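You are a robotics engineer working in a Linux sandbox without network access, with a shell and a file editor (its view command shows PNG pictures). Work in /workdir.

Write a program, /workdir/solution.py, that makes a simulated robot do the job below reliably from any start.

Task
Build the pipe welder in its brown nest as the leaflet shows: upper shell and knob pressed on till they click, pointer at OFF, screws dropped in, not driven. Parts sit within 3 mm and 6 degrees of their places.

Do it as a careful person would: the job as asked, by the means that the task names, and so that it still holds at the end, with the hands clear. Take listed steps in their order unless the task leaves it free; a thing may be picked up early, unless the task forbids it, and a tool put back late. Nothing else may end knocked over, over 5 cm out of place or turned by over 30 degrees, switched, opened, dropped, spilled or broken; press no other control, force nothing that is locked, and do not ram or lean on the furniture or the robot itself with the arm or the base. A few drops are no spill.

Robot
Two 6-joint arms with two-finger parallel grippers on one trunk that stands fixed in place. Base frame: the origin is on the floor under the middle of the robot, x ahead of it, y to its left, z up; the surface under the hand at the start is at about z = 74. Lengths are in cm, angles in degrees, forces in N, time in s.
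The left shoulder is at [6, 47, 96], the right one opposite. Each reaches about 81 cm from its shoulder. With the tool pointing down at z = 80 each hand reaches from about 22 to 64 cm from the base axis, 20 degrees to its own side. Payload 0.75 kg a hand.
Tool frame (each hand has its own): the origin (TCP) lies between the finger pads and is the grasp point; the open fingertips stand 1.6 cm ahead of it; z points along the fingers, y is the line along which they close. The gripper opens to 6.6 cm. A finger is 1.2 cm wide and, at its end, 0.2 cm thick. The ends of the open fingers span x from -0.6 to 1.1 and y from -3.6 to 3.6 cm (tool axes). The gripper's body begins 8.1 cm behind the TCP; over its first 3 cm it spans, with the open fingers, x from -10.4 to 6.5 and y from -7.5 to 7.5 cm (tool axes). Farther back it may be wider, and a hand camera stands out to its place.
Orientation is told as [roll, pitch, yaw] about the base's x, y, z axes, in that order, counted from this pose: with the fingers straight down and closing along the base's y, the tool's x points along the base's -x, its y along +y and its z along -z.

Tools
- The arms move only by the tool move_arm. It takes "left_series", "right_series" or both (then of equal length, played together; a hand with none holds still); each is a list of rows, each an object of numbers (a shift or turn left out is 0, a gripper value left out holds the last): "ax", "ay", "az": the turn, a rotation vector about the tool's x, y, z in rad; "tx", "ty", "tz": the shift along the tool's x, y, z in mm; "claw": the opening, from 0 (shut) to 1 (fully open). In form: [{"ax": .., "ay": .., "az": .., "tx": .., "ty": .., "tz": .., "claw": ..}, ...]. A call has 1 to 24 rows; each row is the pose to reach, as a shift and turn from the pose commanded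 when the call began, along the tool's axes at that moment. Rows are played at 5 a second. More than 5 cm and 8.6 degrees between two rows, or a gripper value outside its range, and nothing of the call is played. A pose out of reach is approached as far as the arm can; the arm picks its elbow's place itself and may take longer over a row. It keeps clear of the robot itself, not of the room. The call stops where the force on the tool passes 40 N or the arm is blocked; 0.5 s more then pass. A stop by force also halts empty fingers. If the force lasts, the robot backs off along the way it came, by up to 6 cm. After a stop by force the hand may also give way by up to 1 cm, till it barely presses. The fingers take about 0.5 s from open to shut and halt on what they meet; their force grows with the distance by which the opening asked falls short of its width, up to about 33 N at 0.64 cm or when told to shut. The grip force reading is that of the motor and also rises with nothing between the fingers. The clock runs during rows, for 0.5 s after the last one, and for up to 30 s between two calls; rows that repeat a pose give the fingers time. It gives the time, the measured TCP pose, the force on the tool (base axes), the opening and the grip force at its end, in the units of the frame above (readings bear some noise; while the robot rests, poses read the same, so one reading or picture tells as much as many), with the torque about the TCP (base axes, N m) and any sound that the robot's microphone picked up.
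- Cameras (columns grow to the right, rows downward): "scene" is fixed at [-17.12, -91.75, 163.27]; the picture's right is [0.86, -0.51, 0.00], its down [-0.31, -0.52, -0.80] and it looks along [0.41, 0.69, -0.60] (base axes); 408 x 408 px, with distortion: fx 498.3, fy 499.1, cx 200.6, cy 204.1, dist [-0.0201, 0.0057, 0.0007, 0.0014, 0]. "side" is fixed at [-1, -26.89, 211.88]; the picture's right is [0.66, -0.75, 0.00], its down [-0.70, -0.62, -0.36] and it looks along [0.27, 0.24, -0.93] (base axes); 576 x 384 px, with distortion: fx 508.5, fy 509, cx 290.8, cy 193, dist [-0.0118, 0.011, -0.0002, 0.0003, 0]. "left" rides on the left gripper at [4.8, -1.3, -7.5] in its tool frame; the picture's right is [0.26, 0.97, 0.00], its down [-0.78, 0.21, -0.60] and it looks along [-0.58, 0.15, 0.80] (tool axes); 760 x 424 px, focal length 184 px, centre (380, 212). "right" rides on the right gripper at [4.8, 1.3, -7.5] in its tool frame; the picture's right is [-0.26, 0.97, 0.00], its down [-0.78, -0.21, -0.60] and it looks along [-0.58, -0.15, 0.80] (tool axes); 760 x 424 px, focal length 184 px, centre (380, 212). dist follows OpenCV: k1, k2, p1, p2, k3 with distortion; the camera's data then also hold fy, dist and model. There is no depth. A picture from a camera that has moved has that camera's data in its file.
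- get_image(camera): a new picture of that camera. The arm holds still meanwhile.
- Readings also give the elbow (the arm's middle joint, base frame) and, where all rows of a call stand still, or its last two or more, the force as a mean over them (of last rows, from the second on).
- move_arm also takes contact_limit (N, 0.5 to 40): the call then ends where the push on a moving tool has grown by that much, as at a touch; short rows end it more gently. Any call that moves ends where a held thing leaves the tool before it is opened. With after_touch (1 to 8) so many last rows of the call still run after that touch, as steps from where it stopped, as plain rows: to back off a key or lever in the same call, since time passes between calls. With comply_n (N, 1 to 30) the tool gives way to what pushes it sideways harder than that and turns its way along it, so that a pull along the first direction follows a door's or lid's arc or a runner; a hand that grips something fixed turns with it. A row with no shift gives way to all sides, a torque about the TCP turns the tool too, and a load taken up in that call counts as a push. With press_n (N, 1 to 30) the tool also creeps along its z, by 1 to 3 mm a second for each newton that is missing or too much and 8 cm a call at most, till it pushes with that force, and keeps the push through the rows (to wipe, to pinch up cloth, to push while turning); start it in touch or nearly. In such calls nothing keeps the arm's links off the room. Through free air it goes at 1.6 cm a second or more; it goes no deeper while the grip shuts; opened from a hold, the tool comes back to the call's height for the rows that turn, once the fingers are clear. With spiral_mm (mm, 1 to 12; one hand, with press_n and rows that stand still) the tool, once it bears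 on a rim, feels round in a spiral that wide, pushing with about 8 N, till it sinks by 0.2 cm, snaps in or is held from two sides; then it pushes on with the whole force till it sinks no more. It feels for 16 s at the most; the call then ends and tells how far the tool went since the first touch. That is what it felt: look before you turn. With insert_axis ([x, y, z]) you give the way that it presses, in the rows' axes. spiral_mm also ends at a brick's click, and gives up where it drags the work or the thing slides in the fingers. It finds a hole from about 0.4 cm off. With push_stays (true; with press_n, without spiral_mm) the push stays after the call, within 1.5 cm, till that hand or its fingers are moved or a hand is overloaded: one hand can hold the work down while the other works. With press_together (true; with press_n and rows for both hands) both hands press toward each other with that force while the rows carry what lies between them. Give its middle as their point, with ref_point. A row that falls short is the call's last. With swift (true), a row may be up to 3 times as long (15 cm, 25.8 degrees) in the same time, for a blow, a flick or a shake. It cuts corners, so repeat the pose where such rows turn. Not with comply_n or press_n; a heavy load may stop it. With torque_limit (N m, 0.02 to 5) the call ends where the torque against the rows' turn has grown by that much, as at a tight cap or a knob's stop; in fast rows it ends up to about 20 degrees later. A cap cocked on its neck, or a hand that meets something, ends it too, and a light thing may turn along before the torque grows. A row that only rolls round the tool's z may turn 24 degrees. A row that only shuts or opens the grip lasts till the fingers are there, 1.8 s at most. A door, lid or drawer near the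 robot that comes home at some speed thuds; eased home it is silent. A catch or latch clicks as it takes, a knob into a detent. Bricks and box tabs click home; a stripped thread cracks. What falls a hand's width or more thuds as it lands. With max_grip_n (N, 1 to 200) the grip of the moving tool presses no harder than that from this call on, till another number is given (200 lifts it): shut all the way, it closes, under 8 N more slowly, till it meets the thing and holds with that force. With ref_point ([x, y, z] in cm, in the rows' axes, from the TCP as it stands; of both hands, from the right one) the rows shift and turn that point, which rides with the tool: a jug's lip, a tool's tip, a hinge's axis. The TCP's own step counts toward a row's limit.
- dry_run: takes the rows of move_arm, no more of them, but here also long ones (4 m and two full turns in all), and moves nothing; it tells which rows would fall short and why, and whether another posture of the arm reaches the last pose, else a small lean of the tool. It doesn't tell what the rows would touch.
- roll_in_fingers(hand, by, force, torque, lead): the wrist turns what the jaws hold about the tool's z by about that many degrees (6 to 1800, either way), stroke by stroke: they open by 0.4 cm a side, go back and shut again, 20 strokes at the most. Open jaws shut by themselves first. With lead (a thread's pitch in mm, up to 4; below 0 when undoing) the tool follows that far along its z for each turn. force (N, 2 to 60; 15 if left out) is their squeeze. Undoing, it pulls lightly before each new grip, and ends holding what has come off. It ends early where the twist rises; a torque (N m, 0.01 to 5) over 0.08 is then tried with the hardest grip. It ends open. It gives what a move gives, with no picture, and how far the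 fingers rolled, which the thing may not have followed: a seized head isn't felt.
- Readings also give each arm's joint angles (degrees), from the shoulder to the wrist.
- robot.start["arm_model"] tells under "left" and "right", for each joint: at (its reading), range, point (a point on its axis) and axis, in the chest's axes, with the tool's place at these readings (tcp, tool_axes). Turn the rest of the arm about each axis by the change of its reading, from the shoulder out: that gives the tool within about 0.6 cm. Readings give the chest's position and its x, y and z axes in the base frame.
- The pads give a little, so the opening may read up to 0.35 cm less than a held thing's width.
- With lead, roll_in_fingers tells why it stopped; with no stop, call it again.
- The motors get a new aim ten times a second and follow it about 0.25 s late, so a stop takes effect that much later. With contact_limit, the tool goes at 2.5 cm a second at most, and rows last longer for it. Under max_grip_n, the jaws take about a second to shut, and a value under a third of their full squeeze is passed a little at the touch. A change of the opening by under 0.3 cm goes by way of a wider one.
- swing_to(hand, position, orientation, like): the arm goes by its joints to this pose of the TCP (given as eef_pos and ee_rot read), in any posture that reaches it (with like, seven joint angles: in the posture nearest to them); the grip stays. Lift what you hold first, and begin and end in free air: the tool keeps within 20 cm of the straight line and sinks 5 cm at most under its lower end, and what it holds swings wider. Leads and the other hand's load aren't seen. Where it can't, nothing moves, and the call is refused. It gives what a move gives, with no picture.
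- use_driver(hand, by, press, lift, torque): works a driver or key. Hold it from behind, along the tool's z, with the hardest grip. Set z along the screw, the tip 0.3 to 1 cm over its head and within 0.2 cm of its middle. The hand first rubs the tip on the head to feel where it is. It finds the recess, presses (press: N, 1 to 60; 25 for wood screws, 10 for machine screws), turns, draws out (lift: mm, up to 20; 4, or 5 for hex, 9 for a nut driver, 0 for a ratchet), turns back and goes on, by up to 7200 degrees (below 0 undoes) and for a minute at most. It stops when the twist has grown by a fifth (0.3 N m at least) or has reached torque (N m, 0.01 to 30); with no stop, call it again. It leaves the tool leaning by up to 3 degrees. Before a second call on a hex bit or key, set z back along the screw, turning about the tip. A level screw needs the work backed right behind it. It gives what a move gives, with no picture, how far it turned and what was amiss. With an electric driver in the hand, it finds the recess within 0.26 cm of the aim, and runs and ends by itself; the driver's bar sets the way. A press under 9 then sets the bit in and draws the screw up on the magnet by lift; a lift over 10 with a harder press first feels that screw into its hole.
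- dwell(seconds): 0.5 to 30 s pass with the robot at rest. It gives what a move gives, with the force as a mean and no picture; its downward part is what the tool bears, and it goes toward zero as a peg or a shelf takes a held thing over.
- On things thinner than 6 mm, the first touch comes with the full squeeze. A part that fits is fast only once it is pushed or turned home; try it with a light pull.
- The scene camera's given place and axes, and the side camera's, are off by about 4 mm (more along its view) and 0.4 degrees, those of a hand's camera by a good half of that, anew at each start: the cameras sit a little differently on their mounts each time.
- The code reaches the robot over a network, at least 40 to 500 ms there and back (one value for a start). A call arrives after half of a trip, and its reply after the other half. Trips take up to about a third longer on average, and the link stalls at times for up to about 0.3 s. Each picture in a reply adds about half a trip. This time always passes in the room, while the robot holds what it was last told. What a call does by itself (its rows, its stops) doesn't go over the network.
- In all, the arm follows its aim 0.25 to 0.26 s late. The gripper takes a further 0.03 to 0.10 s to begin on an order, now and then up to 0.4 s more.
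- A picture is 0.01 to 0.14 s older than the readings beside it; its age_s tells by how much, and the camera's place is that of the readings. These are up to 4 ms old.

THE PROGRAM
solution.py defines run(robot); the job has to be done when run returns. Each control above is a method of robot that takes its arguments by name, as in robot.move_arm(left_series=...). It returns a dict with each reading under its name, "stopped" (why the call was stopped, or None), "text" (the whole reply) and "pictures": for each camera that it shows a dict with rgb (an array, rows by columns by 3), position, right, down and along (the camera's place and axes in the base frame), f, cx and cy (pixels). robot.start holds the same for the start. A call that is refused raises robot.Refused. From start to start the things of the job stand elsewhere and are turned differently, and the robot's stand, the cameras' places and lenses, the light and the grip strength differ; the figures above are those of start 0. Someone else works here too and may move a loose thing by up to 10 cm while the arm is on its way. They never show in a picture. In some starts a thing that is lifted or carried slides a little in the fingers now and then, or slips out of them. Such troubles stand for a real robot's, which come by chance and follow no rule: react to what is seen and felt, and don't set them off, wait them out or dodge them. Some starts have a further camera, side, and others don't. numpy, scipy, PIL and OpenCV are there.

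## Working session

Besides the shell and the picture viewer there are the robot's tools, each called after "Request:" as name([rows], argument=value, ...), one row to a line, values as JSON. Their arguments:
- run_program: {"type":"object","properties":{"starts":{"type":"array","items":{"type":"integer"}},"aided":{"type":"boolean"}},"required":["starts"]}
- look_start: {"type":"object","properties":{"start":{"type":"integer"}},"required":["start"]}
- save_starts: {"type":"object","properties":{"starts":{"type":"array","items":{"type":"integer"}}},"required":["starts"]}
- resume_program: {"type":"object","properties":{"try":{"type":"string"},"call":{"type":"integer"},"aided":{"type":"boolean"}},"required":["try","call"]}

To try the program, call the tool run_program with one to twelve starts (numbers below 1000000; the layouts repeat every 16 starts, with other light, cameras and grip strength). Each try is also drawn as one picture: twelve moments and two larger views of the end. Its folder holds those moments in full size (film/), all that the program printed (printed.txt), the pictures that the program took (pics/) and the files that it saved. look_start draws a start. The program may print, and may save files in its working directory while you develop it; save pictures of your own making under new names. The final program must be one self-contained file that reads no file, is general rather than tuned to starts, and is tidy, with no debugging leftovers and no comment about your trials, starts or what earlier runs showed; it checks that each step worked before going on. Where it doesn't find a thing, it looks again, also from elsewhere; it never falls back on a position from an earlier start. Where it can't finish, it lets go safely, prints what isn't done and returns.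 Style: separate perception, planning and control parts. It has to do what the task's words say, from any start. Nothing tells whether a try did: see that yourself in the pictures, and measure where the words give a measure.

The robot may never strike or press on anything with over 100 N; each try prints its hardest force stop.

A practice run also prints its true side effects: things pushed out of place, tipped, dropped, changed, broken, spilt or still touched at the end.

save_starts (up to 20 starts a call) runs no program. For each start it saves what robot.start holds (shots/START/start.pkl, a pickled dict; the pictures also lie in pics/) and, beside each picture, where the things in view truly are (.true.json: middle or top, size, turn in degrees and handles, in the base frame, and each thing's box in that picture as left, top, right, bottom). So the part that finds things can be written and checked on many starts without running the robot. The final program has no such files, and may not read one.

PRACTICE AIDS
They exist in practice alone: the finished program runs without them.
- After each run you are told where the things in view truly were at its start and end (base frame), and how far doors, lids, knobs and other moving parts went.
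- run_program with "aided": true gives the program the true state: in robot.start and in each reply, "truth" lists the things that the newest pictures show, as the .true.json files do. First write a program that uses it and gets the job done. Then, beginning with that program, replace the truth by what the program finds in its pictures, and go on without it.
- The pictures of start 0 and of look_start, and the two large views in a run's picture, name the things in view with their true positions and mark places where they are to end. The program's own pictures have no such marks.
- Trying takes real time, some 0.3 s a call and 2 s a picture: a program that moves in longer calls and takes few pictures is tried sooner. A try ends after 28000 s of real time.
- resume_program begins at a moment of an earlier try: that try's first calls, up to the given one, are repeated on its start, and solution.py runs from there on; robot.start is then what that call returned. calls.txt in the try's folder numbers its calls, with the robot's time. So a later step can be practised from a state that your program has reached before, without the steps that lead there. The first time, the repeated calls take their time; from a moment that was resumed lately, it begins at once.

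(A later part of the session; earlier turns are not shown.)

View /workdir/v/a.png

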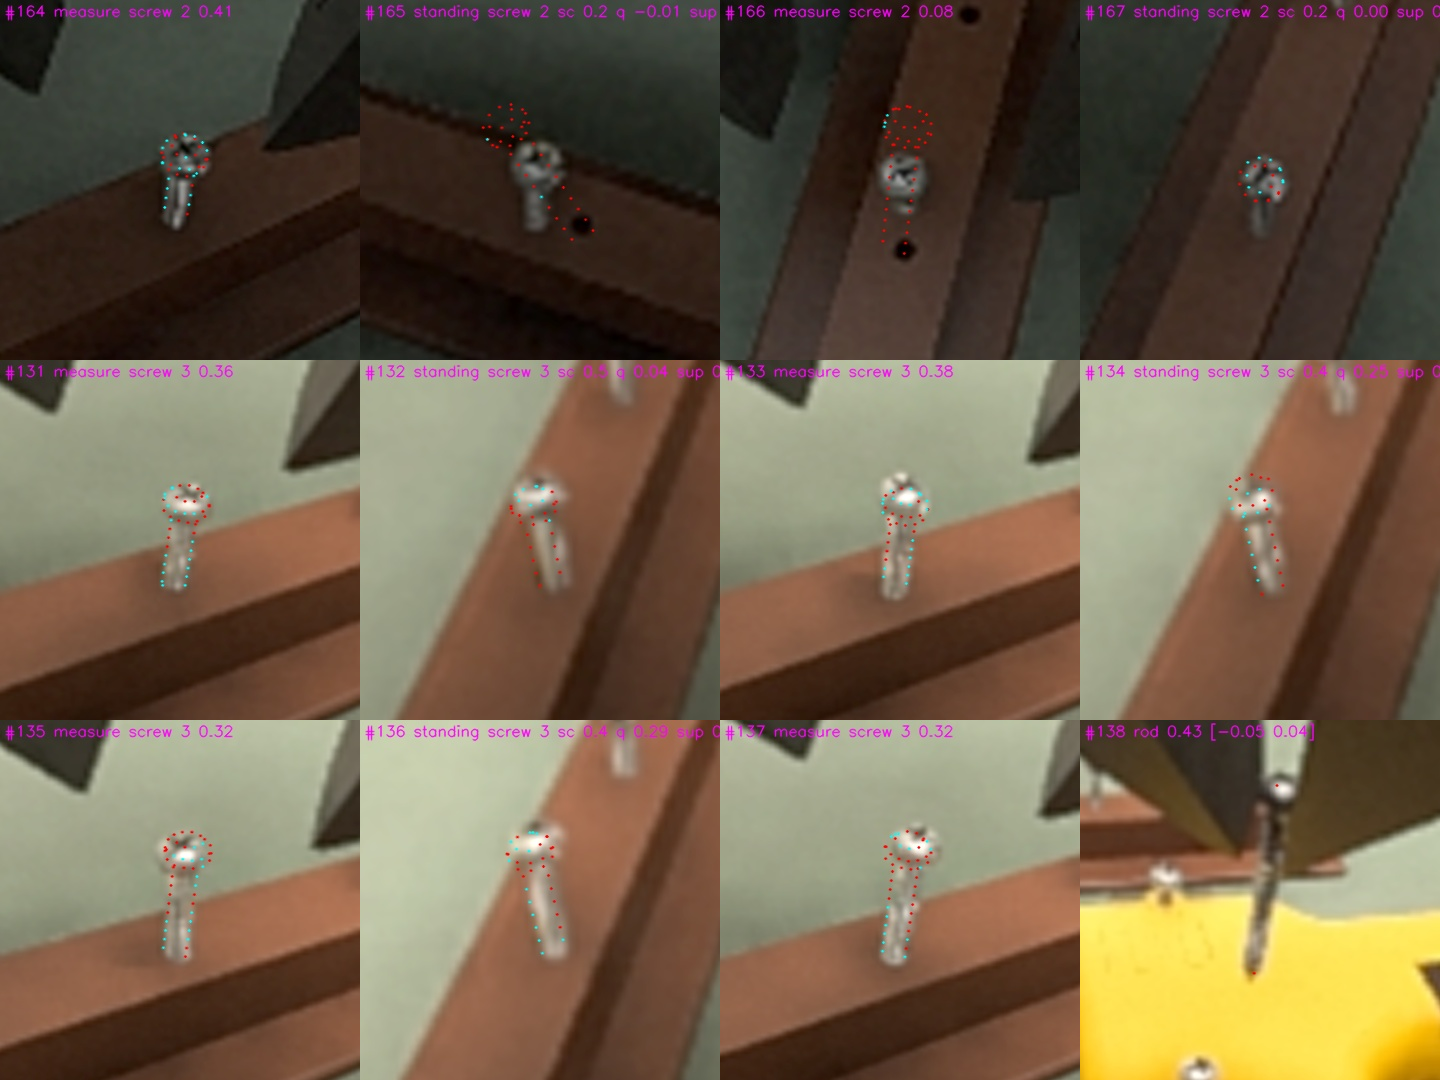

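```bash
cd /workdir; wc -l src/*.py; cat src/j_work.py
```

```text
   227 src/a_geometry.py
   272 src/b_shapes.py
   269 src/c_vision.py
   130 src/d_scene.py
    47 src/da_station.py
   317 src/db_evidence.py
   179 src/dc_screw.py
   132 src/e_kinematics.py
    66 src/f_eye.py
   237 src/g_arm.py
   288 src/h_plan.py
   214 src/i_look.py
   630 src/j_work.py
    14 src/k_run.py
  3022 total
# ======================================================================================
# The job: handling the parts
# ======================================================================================

SCREW_SQUEEZE = 12.0
SCREW_GAP = 1.6
TOUCH = 4.5
HARDEST_PRESS = 13.0
ATTEMPTS = 10


class Load:
    """A part in a hand. held is its pose in the tool's frame, goal the pose that it is to take.

    pinch: the part's point between the fingertips. twist: the turn about its axis with which it is set down.
    """

    def __init__(self, name, move, held):
        self.name, self.kind, self.move, self.arm = name, KINDS[name], move, move.arm
        self.held, self.pinch, self.support = held, apply(inverse(held), TIP), 0.0
        self.goal, self.twist, self.views, self.tries, self.mishaps = move.goal, pose(), [], 0, 0
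        self.least_gap = max(self.arm.gap - 0.4, self.arm.gap / 2)

    def refine(self, view, scene):
        """Finds the part's pose in the tool's frame anew, as it may have slid or turned."""
        self.check_hold()
        if self.kind.stem and self.tries:
            self._refine_by_ends(view)
        elif not self.kind.stem:
            self._refine_by_edges(view, scene.backdrop([self.name], apply(view.tool, TIP)))

    def _refine_by_ends(self, view):
        self.views = self.views[-1:] + [view]
        if len(self.views) == 2:
            sight = StemSight(self.views, view.tool @ self.held, self.kind)
            note("rod", self.arm.gap, sight.head, sight.end, sight.end_noise, screw=sight)
            self.held = inverse(view.tool) @ sight.pose(0.06, 0.2, view.tool[:3, 1])

    def _refine_by_edges(self, view, others):
        """One picture hardly tells depth, so a pose leaves the last one only by turning, or by sliding one way."""
        def fit_from(pitch=0, x=0, z=0, doubts=(0.05, 3.0, 0.05)):
            start, expected = (view.tool @ shifted(pitched(held, pitch), (x, 0, z)) for held in (self.held, pinched))
            prior = belief([doubts[0], 0.03, doubts[2]], [1.2, doubts[1], 1.2], view.tool)
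            return Fit([view], self.kind.shape, start, carried(prior, start[:3, 3] - apply(view.tool, TIP)), others,
                       (6, 4, 3, 2), 3.0 if self.kind.big else 2.0, expected)

        hidden, view.hidden = view.hidden, view.bare
        pinched = shifted(self.held, TIP - apply(self.held, self.pinch))
        fit = first = fit_from() if self.support else fit_from(doubts=(0.07, 2.0, 0.15))
        if fit.support < max(0.92 * self.support, 0.3):
            fits = [fit_from(pitch=pitch, doubts=(doubt, 5, doubt)) for size, doubt in ((7, 0.07), (16, 0.15), (28, 0.2))
                    for pitch in (-size, size)]
            fits += [fit_from(x=x, doubts=(0.2, 2, 0.04)) for x in (-0.4, 0.4)]
            fits += [fit_from(z=z, doubts=(0.04, 2, 0.2)) for z in (-0.3, 0.3, 0.7)]
            other = max(fits, key=lambda found: found.support)
            fit = other if other.support > fit.support * (1.06 if self.kind.big else 1.17) + 0.02 else fit
        view.hidden = hidden
        note("held", self.name, "%.2f" % fit.support, fit.count, difference(self.held, inverse(view.tool) @ fit.place), "" if fit is first else "other %.2f" % first.support, fit=fit)
        self.held = inverse(view.tool) @ fit.place
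        if fit is not first or not self.support:
            self.pinch = apply(inverse(self.held), TIP)
        self.support = max(fit.support, 0.95 * self.support)

    def is_held(self):
        return self.arm.gap > self.least_gap

    def check_hold(self):
        if not self.is_held():
            raise Mishap("the %s slipped out" % self.name)

    def hanging(self):
        """How far the part reaches below the fingertips."""
        return apply(self.arm.tool, TIP)[2] - apply(self.place(), self.kind.skin)[:, 2].min()

    def place(self):
        return self.arm.tool @ self.held

    def miss(self):
        return apply(self.goal, self.kind.nose) - apply(self.place(), self.kind.nose)

    def height(self):
        return -self.miss()[2]

    def bearing(self):
        """The force with which the part bears on something, friction in the joints included."""
        return self.arm.force[2] + self.kind.weight

    def entered(self):
        return self.height() < self.kind.sure + 0.07

    def touched_at(self, height):
        """Corrects the part's depth before the camera by the height at which it met its seat's rim."""
        excess = height - self.kind.entry - 0.06 * bool(self.kind.slant)
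        sight = (apply(self.held, self.kind.nose) - self.arm.camera.mount[:3, 3]) * [1, 0, 1]
        if abs(excess) < 0.35 and not self.kind.big:
            self.held = shifted(self.held, -0.6 * excess * sight / (self.arm.tool[2, :3] @ sight))
            self.pinch = apply(inverse(self.held), TIP)

    def sides(self):
        """The level directions along and across the fingers' closing; the second one flips from try to try."""
        across = unit(self.tool_at(0)[:3, 1] * [1, 1, 0])
        return across, np.cross(UP, across) * (-1) ** self.tries

    def hand(self):
        """The tool's pose in the frame of the goal."""
        return inverse(self.held)

    def tool_at(self, height):
        """The tool's pose that holds the part at a height over its goal."""
        return shifted(self.goal, height * UP) @ self.hand()

    def landing(self):
        """The pose in which the part comes down. A part without a chamfer comes with one edge first."""
        along = self.sides()[1]
        tipping = np.r_[0.1 * along + 0.05 * UP, np.radians(self.kind.slant) * np.cross(along, UP)]
        return nudged(self.goal, tipping) if self.kind.slant else self.goal

    def lower(self, height, force, stride=0.4):
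        """Goes down to a height over the goal, or till the part bears on something with a force."""
        for step in range(12):
            way = self.height() - height
            if way < 0.04 or self.bearing() > force:
                break
            self.arm.sink(min(way + 0.05, stride), 0.14)


class HeldScrew(Load):
    """A screw, held by its head. The head stays put between the fingers, but the shank may swing.

    misses: where its tip has come down in vain, counted from the hole, and how widely that rules the hole out.
    """

    CATCH = 0.11
    OFFSETS = np.array(list(itertools.product(np.arange(-0.24, 0.25, 0.03), np.arange(-0.6, 0.61, 0.03))))

    def __init__(self, name, move, held):
        super().__init__(name, move, held)
        self.misses, self.touches = [], 0

    def is_held(self):
        return self.arm.grip > 1.5 and self.arm.gap > 0.04

    def refine(self, view, scene):
        self.check_hold()
        sight = ScrewSight([view], view.tool @ self.held)
        self.held = inverse(view.tool) @ sight.pose(0.005, 0.3, view.tool[:3, 1])
        note("rod", self.arm.gap, sight.end, sight.clarity, lean_of(self.place()), screw=sight)

    def hand(self):
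        """The hand stays turned as planned, even if the screw hangs askew."""
        planned = self.move.grasp.hand
        return shifted(planned, -apply(planned @ self.held, self.kind.nose))

    def head(self):
        return apply(self.place(), RodSight.HEAD)

    def ray(self, tool):
        """The way in which the camera sees the tip with the tool in a pose, scaled to fall by one."""
        ray = tool[:3, :3] @ (self.held[:3, 3] - self.arm.camera.mount[:3, 3])
        return ray / -ray[2]

    def draw_out(self):
        """Lifts the screw out of its hole in the rack without canting it, and shakes it where it jams."""
        arm, clear = self.arm, self.head() + 1.3 * UP
        arm.rise(0.4)
        for force in (7.0, 8.0, 10.0, 13.0):
            arm.lead(apply(self.held, RodSight.HEAD), clear, 0.35, force)
            self.check_hold()
            if self.head()[2] > clear[2] - 0.3:
                return
            note("jammed", self.head() - clear, arm.force)
            arm.sweep(*np.c_[circle(0, 0, 0.3, 6), np.zeros(6)], np.zeros(3))
        raise Mishap("the %s doesn't come out" % self.name)

    def landing(self):
        """Aims where the tip most likely finds the hole, after the misses so far.

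        The flatter the camera sees it, the less sure its place is along the line of sight.
        """
        def chance(tips, holes, width=self.CATCH):
            return 0.8 * np.exp(-np.sum((tips - holes) ** 2, -1) / (2 * width ** 2))

        axes = np.array([self.sides()[0], np.cross(UP, self.sides()[0])])
        doubts = [0.09, 0.16 * np.clip(length(self.ray(self.tool_at(0))[:2]), 1, 2)]
        odds = (1 + np.sum((self.OFFSETS / doubts) ** 2, 1)) ** -2
        for miss, width in self.misses:
            odds = odds * (1 - chance(axes @ miss, self.OFFSETS, width))
        return shifted(self.goal, self.OFFSETS[(chance(self.OFFSETS[:, None], self.OFFSETS) @ odds).argmax()] @ axes)

    def entered(self):
        return self.height() < self.kind.entry - 0.4

    def come_down(self):
        """Lowers the tip into the hole, or onto the shell beside it. Returns where it arrived."""
        landing, tip = shifted(self.landing(), self.kind.entry * UP), self.held[:3, 3]
        self.arm.home_in(shifted(landing, 0.5 * UP) @ self.hand(), tip, 0.15, 0.2, 3)
        touch = self.arm.lead(tip, landing[:3, 3] - 0.55 * UP, 0.17, TOUCH, 0.62)
        return np.r_[touch[:2], self.place()[2, 3]]

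    def missed(self, touch, width=CATCH):
        """Notes a miss, and corrects how deep the screw sits by the height at which it met the shell."""
        self.misses.append((touch - self.goal[:3, 3], width))
        excess = self.height() - self.kind.entry + 0.07
        if not -0.35 < excess < 0.8:
            return touch
        self.touches = 1 if excess > 0.3 else self.touches + 1
        depth = max(excess, -0.2) / (self.touches + 0.7)
        shift = depth * self.ray(self.arm.tool)
        self.held = self.held @ pose(-depth * UP)
        self.misses = [(miss + shift, width) for miss, width in self.misses]
        return touch + shift

    def stand_over(self, tip, slack):
        """Brings the head over a point at which the tip is caught, if it is farther from there than some slack."""
        offset = (tip - self.head()) * [1, 1, 0]
        if length(offset) > slack:
            offset = offset * min(1.0, 0.8 / length(offset))
            self.arm.sweep(offset / 2, offset + 0.04 * unit(offset), offset)
        self.held = inverse(self.arm.tool) @ pointing(self.head(), tip)

    def is_in_hole(self, view, hole):
        """Whether a view shows the shank ending at a hole, and not going down past the shell."""
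        head = apply(view.tool @ self.held, RodSight.HEAD)
        sight = ScrewSight([view], pointing(head, hole), RodSight.HEAD[2] - length(head - hole))
        note("hole", sight.end, sight.clarity, self.arm.gap, state(self), screw=sight)
        return sight.clarity > 0.3 and abs(sight.end[0]) < 0.25 and -0.32 < sight.end[1] < 0.2


class Worker:
    """Picks the parts up and sets them in."""

    def __init__(self, lookout):
        self.lookout, self.scene, self.arms = lookout, lookout.scene, lookout.arms
        self.load, self.upset, self.squeeze = None, False, 15.0
        self.failed, self.tamped = [], False

    def approach(self, name, move):
        """Brings the open fingers round a part. Returns the pose that the tool should have."""
        arm, grasp, scene, kind, lookout = move.arm, move.grasp, self.scene, KINDS[name], self.lookout
        lookout.use(arm)
        scene.places[name] = move.start
        tool, judge = grasp.twisted(move.start, move.twist) @ grasp.hand, Judge(scene.relief([name]))
        gap = SCREW_GAP if kind.screw and scene.at_home(name) else judge.opening(tool, grasp.gap(move.twist))
        rise = apply(move.start, kind.skin)[:, 2].max() - apply(tool, finger_points(gap))[:, 2].min()
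        arm.travel(shifted(tool, (rise + 0.8) * UP), max(gap, 2.5), CRUISE)
        view = lookout.look(arm)
        doubt = 0.06 if scene.at_home(name) else 0.09 if view.placed else 0.2
        tipping = 0.7 if min(lean_of(move.start), abs(lean_of(move.start) - 88.5)) < 3 else 3.0
        fit = lookout.measure(name, [view], move.start, [doubt, doubt, 0.04 * tipping], [tipping, tipping, 2.5])
        if not scene.at_home(name) and fit.support < 0.35 and lookout.shows(name, view, fit.place) < 0.1:
            raise Mishap("the %s isn't where it was" % name)
        scene.places[name] = fit.place
        tool = arm.tool @ inverse(view.tool) @ grasp.twisted(fit.place, move.twist) @ grasp.hand
        if kind.screw:
            arm.home_in(shifted(tool, 0.45 * UP), across=0.15, along=0.2, tries=3, gap=gap)
            arm.lead(TIP, apply(tool, TIP) + 0.04 * UP, 0.17, TOUCH + 1)
            arm.relax()
            miss = apply(tool, TIP) - apply(arm.tool, TIP)
        else:
            miss = arm.home_in(tool, across=0.12, gap=gap, clear=np.clip(rise - 0.5, 0, 1))
        note("near", name, gap, miss, arm.force[2])
        if length(miss[:2]) > 0.35 or miss[2] < -0.4:
            raise Mishap("the fingers don't get round the %s" % name)
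        for step in range(3 if np.ptp(apply(fit.place, kind.skin)[:, 2]) < 0.7 else 0):
            if arm.force[2] < TOUCH:
                arm.sink(0.12)
        return tool

    def pick(self, name, move):
        """Takes a part up."""
        arm, grasp, kind = move.arm, move.grasp, KINDS[name]
        tool = self.approach(name, move)
        asked = np.clip(0.48 - 0.64 * SCREW_SQUEEZE / self.squeeze, 0.08, 0.2) if kind.screw else 0.0
        arm.close(asked, grasp.width > 0.6)
        held = inverse(arm.tool) @ tool @ inverse(grasp.hand)
        held = shifted(inverse(grasp.hand), (apply(held, apply(grasp.hand, TIP)) - TIP) * [1, 0, 1])
        note("grip", name, arm.gap, arm.grip, arm.force[2])
        if not max(grasp.width - 0.45, 0.62 * grasp.width if kind.screw else 0.05) < arm.gap < grasp.width + 0.3:
            raise Mishap("the fingers missed the %s" % name)
        self.squeeze = max(self.squeeze, arm.grip)
        load = (HeldScrew if kind.screw else Load)(name, move, held)
        load.twist = inverse(self.target(load)) @ move.goal
        if kind.screw:
            load.draw_out()
            if arm.gap < 0.34:
                arm.set_gap(0)
            note("out", apply(arm.tool, TIP) - apply(tool, TIP), arm.force, arm.gap, arm.grip)
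        arm.rise(2.0 if kind.screw else 3.5)
        self.load = load
        if not kind.screw:
            load.refine(self.lookout.look(arm, load), self.scene)

    def target(self, load):
        """The load's goal in the scene. Its own goal also allows for the arm's error."""
< truncated lines 311-323 >
...rry(self, load, height):
        """Brings a load over its goal, or over one that looks alike if it has turned in the fingers."""
        arm = load.arm
        for attempt in range(3):
            if not self.is_reachable(load):
                _, goal = Judge(self.scene.relief([load.name])).best(
                    arm, load.hand(), [load.goal @ twist for twist in load.kind.alike()], arm.gap, height, 0.35, 0.4)
                if goal is None:
                    break
                load.twist, load.goal = load.twist @ inverse(load.goal) @ goal, goal
            arm.travel(load.tool_at(height), None, CRUISE + load.hanging())
            self.sight(load)
            if self.is_reachable(load):
                return
        raise Mishap("the %s has turned in the fingers" % load.name)

    def sight(self, load):
        """Measures the load and its goal in one picture."""
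        view = self.lookout.look(load.arm, load)
        if load.move.to_seat and self.scene.seated:
            self.lookout.find_shell(view)
        if not load.kind.screw:
            load.refine(view, self.scene)
        load.goal = load.arm.tool @ inverse(view.tool) @ self.target(load)

    def set_down(self, load):
        """Stands a load on the bench."""
        load.arm.glide(load.tool_at(0.5), step=0.6)
        load.lower(-0.15, 5.0)
        self.scene.places[load.name] = self.target(load) @ inverse(load.goal) @ shifted(load.place(), -load.height() * UP)
        self.let_go(load)

    def let_go(self, load):
        """Opens the fingers as far as there is room, and lifts them clear."""
        arm, width, judge = load.arm, load.move.grasp.width, Judge(self.scene.relief([load.name]))
        tool = self.target(load) @ inverse(load.goal) @ arm.tool
        top = apply(load.place(), load.kind.skin)[:, 2].max()
        arm.relax()
        self.load, gap = None, judge.widest(tool, width)
        arm.set_gap(gap)
        note("open", gap, arm.gap, arm.grip, arm.force[2])
        if arm.grip > 1.5:
            gap = min(max(arm.gap, gap) + 0.4, FULL_GAP)
            arm.set_gap(gap)
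        wider = judge.widest(shifted(tool, 0.5 * UP), width)
        if wider > gap + 0.3:
            arm.rise(0.6)
            arm.set_gap(wider)
        arm.rise(max(top - apply(arm.tool, finger_points(arm.gap))[:, 2].min() + 1.0, 1.0))

    def land(self, load):
        """Lowers a load onto its seat's rim, or past it."""
        kind = load.kind
        hover = kind.entry + (0.3 if kind.big else 0.25)
        load.arm.home_in(shifted(load.landing(), hover * UP) @ load.hand(), apply(load.held, kind.nose), 0.08, 0.15, 3)
        load.lower(kind.sure, TOUCH, 0.19)

    def feel_round(self, load):
        """Slides a load that lightly bears on a rim to and fro, and follows it down where it gives."""
        arm, (across, along) = load.arm, load.sides()
        if load.bearing() > 6:
            arm.push(UP * min(0.035 * (load.bearing() - 4), 0.3))
        if not load.kind.slant:
            toward = unit(load.miss() * [1, 1, 0])
            arm.sweep(*[toward * reach for reach in (0.2, 0.35, 0.35, 0, 0)])
            load.lower(load.kind.sure, TOUCH - 1, 0.15)
        if not load.entered():
            miss = load.miss() * [1, 1, 0]
            middle, end = miss @ across, miss @ along - 0.24
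            arm.sweep(*[across * (middle + side) + along * reach for side, reach in zip(
                [0.3, 0.3, -0.3, -0.3] * 3, np.linspace(end + 0.42, end, 12))], miss - 0.1 * along, miss - 0.1 * UP)
            load.lower(load.kind.sure, TOUCH, 0.15)

    def try_entry(self, load):
        """Lands a load on its seat and feels for the way in. Tells whether it went in."""
        self.land(load)
        trace = [state(load)]
        rim = load.height()
        for attempt in range(2):
            before = load.height()
            if not load.entered():
                self.feel_round(load)
                trace += [state(load)]
            if load.height() > before - 0.1:
                break
        note("TRY", load.name, "IN" if load.entered() else "no", *trace)
        if load.entered():
            return True
        load.touched_at(rim)
        return False

    def push_home(self, load):
        """Takes a load that has entered down to where it can be let go. Tells whether it got there."""
        arm, kind = load.arm, load.kind
        if self.has_clicked(load):
            return True
        if not kind.stem:
            load.refine(self.lookout.look(arm, load), self.scene)
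        note("in", state(load), lean_of(load.place()))
        if load.height() > kind.entry - 0.12 or lean_of(load.place()) > kind.slant + 4:
            return False
        load.lower(kind.drop, 7.0)
        for wiggle in range(3):
            hangs = load.height() > kind.drop + 0.15 or kind.big and kind.buttons and load.bearing() > 6
            if hangs and not self.has_clicked(load):
                miss = load.miss() * [1, 1, 0]
                arm.sweep(*[miss + [x, y, 0] for x, y in circle(0, 0, 0.2, 6)], miss)
                load.lower(kind.drop, 7.0)
                note("wiggle", state(load))
        if kind.buttons and not kind.big and load.height() < 0.35 and not self.has_clicked(load):
            load.lower(-0.3, 9.0)
        note("down", state(load))
        if self.has_clicked(load):
            return True
        if load.tries and kind.stands and kind.entry < 0.8 and not kind.buttons:
            return load.height() < kind.entry - 0.27 and length(load.miss()[:2]) < 0.2
        return load.height() < kind.drop + 0.25 and length(load.miss()[:2]) < 0.33

    def insert(self, load):
        """Brings a load into its seat, as deep as it can be let go."""
        arm, kind = load.arm, load.kind
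        self.carry(load, kind.entry + 1.2)
        while not (self.try_entry(load) and self.push_home(load)):
            load.tries += 1
            if load.tries % (6 if kind.stands else 16) == 0:
                raise Mishap("the %s doesn't go in" % load.name)
            arm.rise(max(kind.entry + 0.7 - load.height(), 0.3))
            if kind.stem:
                load.views = [self.lookout.look(arm, load)]
                arm.rise(1.0)
            self.sight(load)
            if not self.is_reachable(load):
                self.carry(load, kind.entry + 1.2)

    def aim_screw(self, load):
        """Measures a screw against the plain top of the shell, then brings it over its hole and measures that."""
        arm, plain = load.arm, apply(self.scene.shell(), PLAIN_TOP)
        tool = load.tool_at(CRUISE - load.goal[2, 3])
        shown = shifted(tool, plain - (CRUISE - plain[2]) * load.ray(tool) - apply(tool, load.held[:3, 3]))
        cruise = apply(tool, TIP)[2]
        arm.travel(shown if Judge(None).reach(arm, shown, 0) is not None else tool, None, cruise)
        load.refine(self.lookout.look(arm, load), self.scene)
        arm.travel(load.tool_at(load.kind.entry + 1.2), None, cruise)
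        self.sight(load)

    def try_hole(self, load):
        """Lets a screw down at its hole, and checks by a look that it goes in. Tells whether it did."""
        kind, touch = load.kind, load.come_down()
        note("TRY", load.name, "IN" if load.entered() else "no", 10 * (touch - load.goal[:3, 3])[:2], state(load))
        if not load.entered():
            load.stand_over(load.missed(touch), 0.2)
            load.lower(kind.entry - 0.55, TOUCH, 0.2)
            note("stood", state(load), lean_of(load.place()))
        if not load.entered():
            return False
        if not load.is_in_hole(self.lookout.look(load.arm, load), apply(self.scene.seat(load.name), kind.entry * UP)):
            load.missed(touch, 0.2)
            return False
        load.stand_over(load.goal[:3, 3], 0.15)
        load.lower(kind.drop, 7.0)
        note("down", state(load))
        return load.height() < kind.entry - 0.75

    def drop_in(self, load):
        """Brings a screw into its hole, as deep as it can be let go."""
        self.aim_screw(load)
        while not self.try_hole(load):
            load.tries += 1
            if load.tries % 16 == 0:
                raise Mishap("the %s doesn't go in" % load.name)
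            load.arm.rise(max(load.kind.entry + 0.7 - load.height(), 0.3))
            self.aim_screw(load)

    def is_seated(self, name, arm):
        """Checks with a look whether a part that was let go sits in its seat."""
        arm.set_gap(max(arm.gap, min(arm.gap + 1.5, 4.0)))
        found = self.lookout.standing(name, [self.lookout.look(arm)], self.scene.places[name])
        if found is None or not found.plausible:
            return False
        self.scene.places[name] = found.place
        return self.scene.in_seat(name)

    def catches(self):
        """How many catches hold, going by the sounds."""
        return self.lookout.sounds.count("snap") - self.lookout.sounds.count("pop")

    def has_clicked(self, load):
        """Whether a load's catch has taken."""
        return bool(load.kind.buttons) and self.catches() > sum(bool(KINDS[name].buttons) for name in self.scene.seated)

    def press(self, point, force, way):
        """Presses on a point with shut fingertips, till something clicks, a force is reached or a way is made."""
        choice = Judge(self.scene.relief()).pressing(self.arms, point + 0.3 * UP)
        if choice is None:
            return
        arm, tool = choice
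        self.lookout.use(arm)
        arm.travel(shifted(tool, 1.5 * UP), 0, CRUISE)
        view, before = self.lookout.look(arm), self.catches()
        tool = arm.tool @ inverse(view.tool) @ tool
        arm.home_in(shifted(tool, 0.2 * UP), across=0.15, along=0.2, tries=2)
        for step in range(12):
            arm.sink(0.2)
            note("press", apply(arm.tool, TIP) - point, arm.force, arm.sounds)
            if arm.force[2] > force or self.catches() != before or tool[2, 3] - arm.tool[2, 3] > way + 0.3:
                break
        arm.rise(2.5)

    def tamp(self, name):
        """Presses lightly on a part that has stuck on the way into its seat."""
        crown = KINDS[name].crown
        point = apply(self.scene.places[name], crown)
        note("TAMP", name)
        self.press(point, 7.0, point[2] - apply(self.scene.seat(name), crown)[2] + 0.3)
        self.tamped = True

    def latch(self):
        """Presses the seated parts that have a catch until each has clicked. Tells whether they all hold."""
        names = [name for name in self.scene.seated if KINDS[name].buttons]
        for name in names[::-1]:
            for button in KINDS[name].buttons:
                if self.catches() < len(names):
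                    self.press(apply(self.scene.seat(name), button), HARDEST_PRESS, 1.0)
        return self.catches() >= len(names)

    def recover(self, keep=True):
        """Gets the hand clear after a mishap. What it still holds is stood on the bench, unless it would fall over."""
        load, arm = self.load, self.lookout.active
        if load is None and 0.05 < arm.gap < 6:
            arm.set_gap(arm.gap + 0.5)
        if load is not None:
            self.scene.places[load.name] = load.place()
            load.mishaps += 1
        arm.rise(max(1.0, CRUISE - 1 - apply(arm.tool, TIP)[2]))
        if load is not None and not load.is_held():
            self.load = None
        elif load is not None and (load.kind.stands or load.mishaps > 2 or not keep):
            load.move = Planner(self.scene, [arm], load.name).put_back(load.move, load.held)
            load.goal, load.twist = load.move.goal, pose()
            arm.travel(load.tool_at(2.0), None, CRUISE + 2)
            self.set_down(load)
        self.upset = False

    def take(self, name):
        """Plans a part's next move, and picks it up."""
        move = Planner(self.scene, self.arms, name, self.failed).next_move()
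        if move is None:
            raise Mishap("no hand can take the %s as it lies" % name)
        note("PLAN", name, move.arm.side, move.grasp.width, move.grasp.lean, move.twist, move.to_seat, move.cost)
        self.failed.append(move.grasp)
        self.tamped = False
        self.pick(name, move)

    def deliver(self, load):
        """Ends a load's move. Tells whether it then sits in its seat."""
        if not load.move.to_seat:
            self.carry(load, 1.5)
            self.set_down(load)
            self.failed.pop()
            return False
        (self.drop_in if load.kind.screw else self.insert)(load)
        self.scene.places[load.name] = self.target(load)
        self.let_go(load)
        return self.is_seated(load.name, load.arm)

    def advance(self, name, jammed):
        """Does what a part that is in sight needs next. Tells whether it then sits in its seat."""
        scene = self.scene
        if self.load is None:
            if scene.in_seat(name) and not jammed:
                return True
            if KINDS[name].crown and scene.over_seat(name) and not self.tamped:
                self.tamp(name)
                return False
            self.take(name)
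        return self.deliver(self.load)

    def install(self, name):
        """Does one part's step of the leaflet. Tells whether that worked."""
        scene, jammed, self.failed = self.scene, False, []
        for attempt in range(ATTEMPTS):
            note("ATTEMPT", name, attempt, snapshot=(self, name))
            try:
                if self.upset:
                    self.recover()
                if name not in scene.seated:
                    if self.load is None and not self.lookout.locate(name, attempt > 0):
                        return False
                    seated, jammed = self.advance(name, jammed), False
                    if not seated:
                        continue
                    scene.seat_part(name)
                if self.latch():
                    return True
                if KINDS[name].buttons:
                    scene.seated.remove(name)
                    jammed = True
            except Mishap as mishap:
                note("MISHAP", str(mishap))
                self.upset = True
        return False

    def withdraw(self):
        """Lets go of what is held and takes both hands away."""
        for attempt in range(4):
            try:
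                if self.upset or self.load:
                    self.recover(keep=False)
                for arm in self.arms:
                    self.lookout.park(arm)
                return
            except Mishap:
                self.upset = True


def pointing(head, point):
    """The pose of a screw with its head at one point and its shank toward another."""
    axis = unit(head - point)
    return pose(head, spin(unit(np.cross(UP, axis)) * np.arccos(min(axis[2], 1.0)))) @ pose(-RodSight.HEAD)


def pitched(held, degrees):
    """A held part's pose after it has turned about the line between the fingertips."""
    return pose(TIP) @ turn("y", degrees) @ pose(-TIP) @ held
```

```bash
cd /workdir; sed -n 305,326p src/j_work.py; cat src/i_look.py src/k_run.py
```

```text
        return judge.relief.room(apply(tool, BODY_POINTS), 0.2) > 0 and judge.fingers_room(tool, arm.gap, 0.0) > -0.5

    def carry(self, load, height):
        """Brings a load over its goal, or over one that looks alike if it has turned in the fingers."""
        arm = load.arm
        for attempt in range(3):
            if not self.is_reachable(load):
                _, goal = Judge(self.scene.relief([load.name])).best(
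                    arm, load.hand(), [load.goal @ twist for twist in load.kind.alike()], arm.gap, height, 0.35, 0.4)
                if goal is None:
                    break
                load.twist, load.goal = load.twist @ inverse(load.goal) @ goal, goal
            arm.travel(load.tool_at(height), None, CRUISE + load.hanging())
            self.sight(load)
            if self.is_reachable(load):
                return
        raise Mishap("the %s has turned in the fingers" % load.name)

    def sight(self, load):
        """Measures the load and its goal in one picture."""
        view = self.lookout.look(load.arm, load)
        if load.move.to_seat and self.scene.seated:
# ======================================================================================
# The job: looking round
# ======================================================================================

CRUISE = BENCH_Z + 8.0
PARKED = {"left": flat_pose(28, 45, 100, -5) @ DOWN, "right": flat_pose(28, -45, 100, 5) @ DOWN}
OUTER_SIDE = {"left": -1, "right": 1}
ROUNDS = {"left": [(-12, -11), (-27, -11), (-42, -11), (-42, 3), (-28, 10), (-13, 8)],
          "right": [(5, -11), (20, -11), (35, -11), (35, 3), (20, 3), (4, 3), (4, 15), (19, 16), (35, 15), (31, 26)]}


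class Lookout:
    """Takes the hands' cameras round, and keeps the scene up to date."""

    def __init__(self, robot):
        self.robot, self.sounds = robot, []
        self.arms = [Arm(robot, side, self.sounds) for side in ("left", "right")]
        self.scene, self.active = None, None

    def use(self, arm):
        """Parks the other arm."""
        for other in self.arms:
            if other is not arm and self.active is not arm:
                self.park(other)
        self.active = arm

    def park(self, arm):
        if length((arm.tool - PARKED[arm.side])[:3, 3]) > 4:
            arm.travel(PARKED[arm.side], cruise=CRUISE + 3)

    def look(self, arm, load=None):
        """A view from a hand's camera, placed by the station."""
        picture, view = arm.look()
        if load is None and arm.camera.mount_views < 4 and arm.gap > 1:
            arm.camera.learn_mount(picture, arm.gap)
            view = arm.camera.view(picture, arm.gap)
        view.bare = view.hidden
        if load is not None:
            view.cover(load.kind.shape.moved(view.tool @ load.held), 5)
        scene = self.scene
        others = join([BENCH_TOP.moved(scene.station)] + scene.solids([load.name] if load else []))
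        fit = arm.camera.locate(view, STATION, scene.station, others)
        view.placed = fit.support > 0.4
        note("look", arm.side, "%.2f" % fit.support, fit.count, difference(arm.calibration.tool(view.joints), view.tool))
        return view

    def visit(self, arm, point, distance, slope=0.14, spun=0.0, gap=FULL_GAP):
        """A list with the view of a point from a distance; it is empty if the arm can't get there."""
        tool = Judge(self.scene.relief()).vantage(arm, point, distance, slope, spun, gap)
        if tool is None:
            return []
        self.use(arm)
        arm.travel(tool, gap, CRUISE)
        return [self.look(arm)]

    def find_station(self):
        """Finds the station with the fixed cameras, or else with those of the hands."""
        pictures = self.robot.start["pictures"]
        fixed = [camera for camera in pictures if camera not in OUTER_SIDE]
        station, match = find_station([pictures[camera] for camera in fixed])
        if match < 0.25:
            for arm in self.arms:
                self.park(arm)
            station, match = find_station([self.robot.get_image(camera=camera)["pictures"][camera] for camera in pictures])
        if match < 0.15:
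            raise Mishap("the nest isn't in sight")
        self.scene = Scene(station)

    def calibrate(self, arm):
        """Shows a hand's camera the station from several sides."""
        side = OUTER_SIDE[arm.side]
        arm.camera.learn_mount(self.robot.start["pictures"][arm.side], arm.gap)
        for attempt in range(3):
            views = []
            for x, y, distance, spun, gap in ((9, 0, 28, 0, FULL_GAP), (9, -2, 21, 50, 4), (18, 0, 18, -50, 2.5),
                                              (9, 2, 17, -100 * side, 1.5)):
                point = apply(self.scene.station, [side * x, y - 3 * attempt, 1])
                views += self.visit(arm, point, distance, spun=spun + 20 * attempt, gap=gap)
            if sum(view.placed for view in views) >= 3:
                return views
            arm.calibration.forget()
        raise Mishap("the %s camera doesn't make out the station" % arm.side)

    def make_round(self, arm, points):
        return [view for x, y in points
                for view in self.visit(arm, apply(self.scene.station, [x, y, 1]), 21, spun=25 * OUTER_SIDE[arm.side])]

    def prepare(self):
        """Finds the station, the leaflet and the parts."""
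        self.find_station()
        views = []
        for arm in self.arms:
            views += self.calibrate(arm) + self.make_round(arm, ROUNDS[arm.side][:6])
        self.scene.leaflet = find_leaflet(views, self.scene.station)
        views += self.make_round(self.arms[1], ROUNDS["right"][6:])
        self.take_stock(views, self.scene.loose())

    def take_stock(self, views, names, near=None, reach=0.0):
        found = Stock(self.scene, views, names).take(names, near, reach) if views else {}
        for name, finding in found.items():
            note("found", name, "sc %.1f q %.2f sup %.2f" % (finding.score, finding.quality, finding.fit.support), apply(inverse(self.scene.station), apply(finding.place, KINDS[name].middle)), "yaw %.0f lean %.0f" % (yaw_of(finding.place), lean_of(finding.place)), fit=finding.fit)
            self.scene.places[name] = finding.place
        return found

    def arms_near(self, point):
        """Both arms, the handier one first."""
        return sorted(self.arms, key=lambda arm: length(point - arm.chain.shoulder) - 8 * (arm is self.active))

    def inspect(self, name):
        """Looks closely at where a part was last seen. Tells whether it is there."""
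        scene, kind, point = self.scene, KINDS[name], self.scene.middle(name)
        views = []
        for arm in self.arms_near(point):
            for spun in () if views else sorted((-45, 45), key=lambda angle: abs(angle - arm.joints[5])):
                views += self.visit(arm, point, 19 if kind.big else 14, 0.3 if kind.big else 0.5, spun)
        if not views:
            return False
        standing = next((self.standing(name, views, place) for place in scene.stands(name)
                         if length(apply(place, kind.middle) - point) < 3), None)
        if kind.screw and not (standing and standing.plausible):
            return self.find_in(name, views, point, 2.5)
        if kind.screw:
            scene.places[name] = standing.place
            return True
        names = [other for other in LOOK_ALIKE if other in scene.loose()] if name in LOOK_ALIKE else [name]
        found = Stock(scene, views, names).assign(names, point, 0.6 * kind.radius + 1, name)
        for other, finding in found.items():
            note("close", other, "sc %.1f q %.2f sup %.2f" % (finding.score, finding.quality, finding.fit.support), difference(scene.places.get(other, pose()), finding.place), "lean %.0f" % lean_of(finding.place), fit=finding.fit)
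            scene.places[other] = finding.place
        if standing and standing.plausible and (name not in found or standing.fit.support > 0.7 * found[name].fit.support):
            scene.places[name] = standing.place
            return True
        return name in found

    def find_in(self, name, views, near=None, reach=np.inf):
        """Looks for a part that lies about in some views, within reach of a point. Tells whether it was found."""
        scene = self.scene
        if not KINDS[name].screw:
            names = [other for other in scene.loose()
                     if near is None or other not in scene.places or length(scene.middle(other) - near) < reach]
            return name in self.take_stock(views, names, near, reach)
        place = Litter(scene, views, name).find(scene.station[:3, 3] if near is None else near, reach)
        if place is not None:
            scene.places[name] = place
        return place is not None

    def search(self, name, near):
        """Looks for a part round a point, then all over the bench. Tells whether it was found."""
        self.scene.places.pop(name, None)
        if near is not None:
            x, y, _ = apply(inverse(self.scene.station), near)
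            points = [(x, y)] + [(np.clip(x + dx, -48, 40), np.clip(y + dy, -13, 26)) for dx, dy in circle(0, 0, 8, 4)]
            if self.find_in(name, self.make_round(self.arms_near(near)[0], points), near, 16):
                return True
        return self.find_in(name, [view for arm in self.arms for view in self.make_round(arm, ROUNDS[arm.side])])

    def locate(self, name, handled):
        """Makes sure of a part's pose. Tells whether it was found."""
        scene, kind = self.scene, KINDS[name]
        if not handled and scene.at_home(name):
            return True
        near = scene.middle(name) if name in scene.places else None
        if near is not None and self.inspect(name):
            return True
        for place in scene.stands(name) if handled else ():
            if near is None or length(apply(place, kind.middle) - near) > 3:
                scene.places[name] = place
                if self.inspect(name):
                    return True
        return any(self.search(name, point) and self.inspect(name) for point in (near, None))

    def measure(self, name, views, place, shift, turning, expected=None):
        """The fit of a part near a pose, give or take a shift and a turn."""
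        kind = KINDS[name]
        middle = apply(place, kind.middle)
        prior = carried(belief(shift, turning), place[:3, 3] - middle)
        reach = int(np.clip(np.max(shift) * 25, 4, 10))
        fit = Fit(views, kind.shape, place, prior, self.scene.backdrop([name], middle), (reach, max(3, reach // 2), 3, 2),
                  3.0 if kind.big else 2.0, expected)
        note("measure", name, "%.2f" % fit.support, fit.count, difference(place, fit.place), fit=fit)
        return fit

    def spot(self, name, views, place):
        """What some views show round a pose of a part, set against all else that is there."""
        kind, scene = KINDS[name], self.scene
        ground = Relief(scene.station, [(BENCH_TOP + STATION).moved(scene.station)] + scene.solids([name]))
        middle = apply(place, kind.middle)
        return Spot(middle, [Evidence(view, ground) for view in views], ground, scene.backdrop([name], middle),
                    kind.radius + 0.3)

    def standing(self, name, views, place):
        """The finding of a part in or over one of its stands, or None if the views don't show that place."""
        spot = self.spot(name, views, place)
        found = spot.standing(name, place) if spot.patches else None
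        note("standing", name, *(["sc %.1f q %.2f sup %.2f" % (found.score, found.quality, found.fit.support), difference(place, found.place), found.plausible] if found else []), fit=found and found.fit)
        return found

    def shows(self, name, view, place):
        """How well a view's colours bear out a part in a pose, from -1 to 1."""
        spot = self.spot(name, [view], place)
        if not spot.patches:
            return 0.0
        explained, _, area = spot.best_shift(KINDS[name], place, np.zeros((1, 3)), 1500, spot.backdrop)
        note("shows", name, "%.2f of %.1f" % (explained / max(area, 0.1), area))
        return explained / max(area, 0.1)

    def find_shell(self, view):
        """Refines the place of what is built so far, by the shell that shows most. It has some play in its nest."""
        scene = self.scene
        name = "upper shell" if "upper shell" in scene.seated else "lower shell"
        fit = self.measure(name, [view], scene.places[name], [0.08, 0.08, 0.04], [0.15, 0.15, 0.7],
                           scene.seat("lower shell") @ KINDS[name].seat)
        if fit.support > 0.25:
            scene.seat_part(name, fit.place)


def run(robot):
    lookout = Lookout(robot)
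    try:
        lookout.prepare()
    except Mishap as mishap:
        print("Nothing is built:", mishap)
        return
    worker, steps = Worker(lookout), list(KINDS)
    while steps and worker.install(steps[0]):
        steps.pop(0)
    worker.withdraw()
    print("Not done: " + ", ".join(steps) if steps else "The pipe welder is built.")
```

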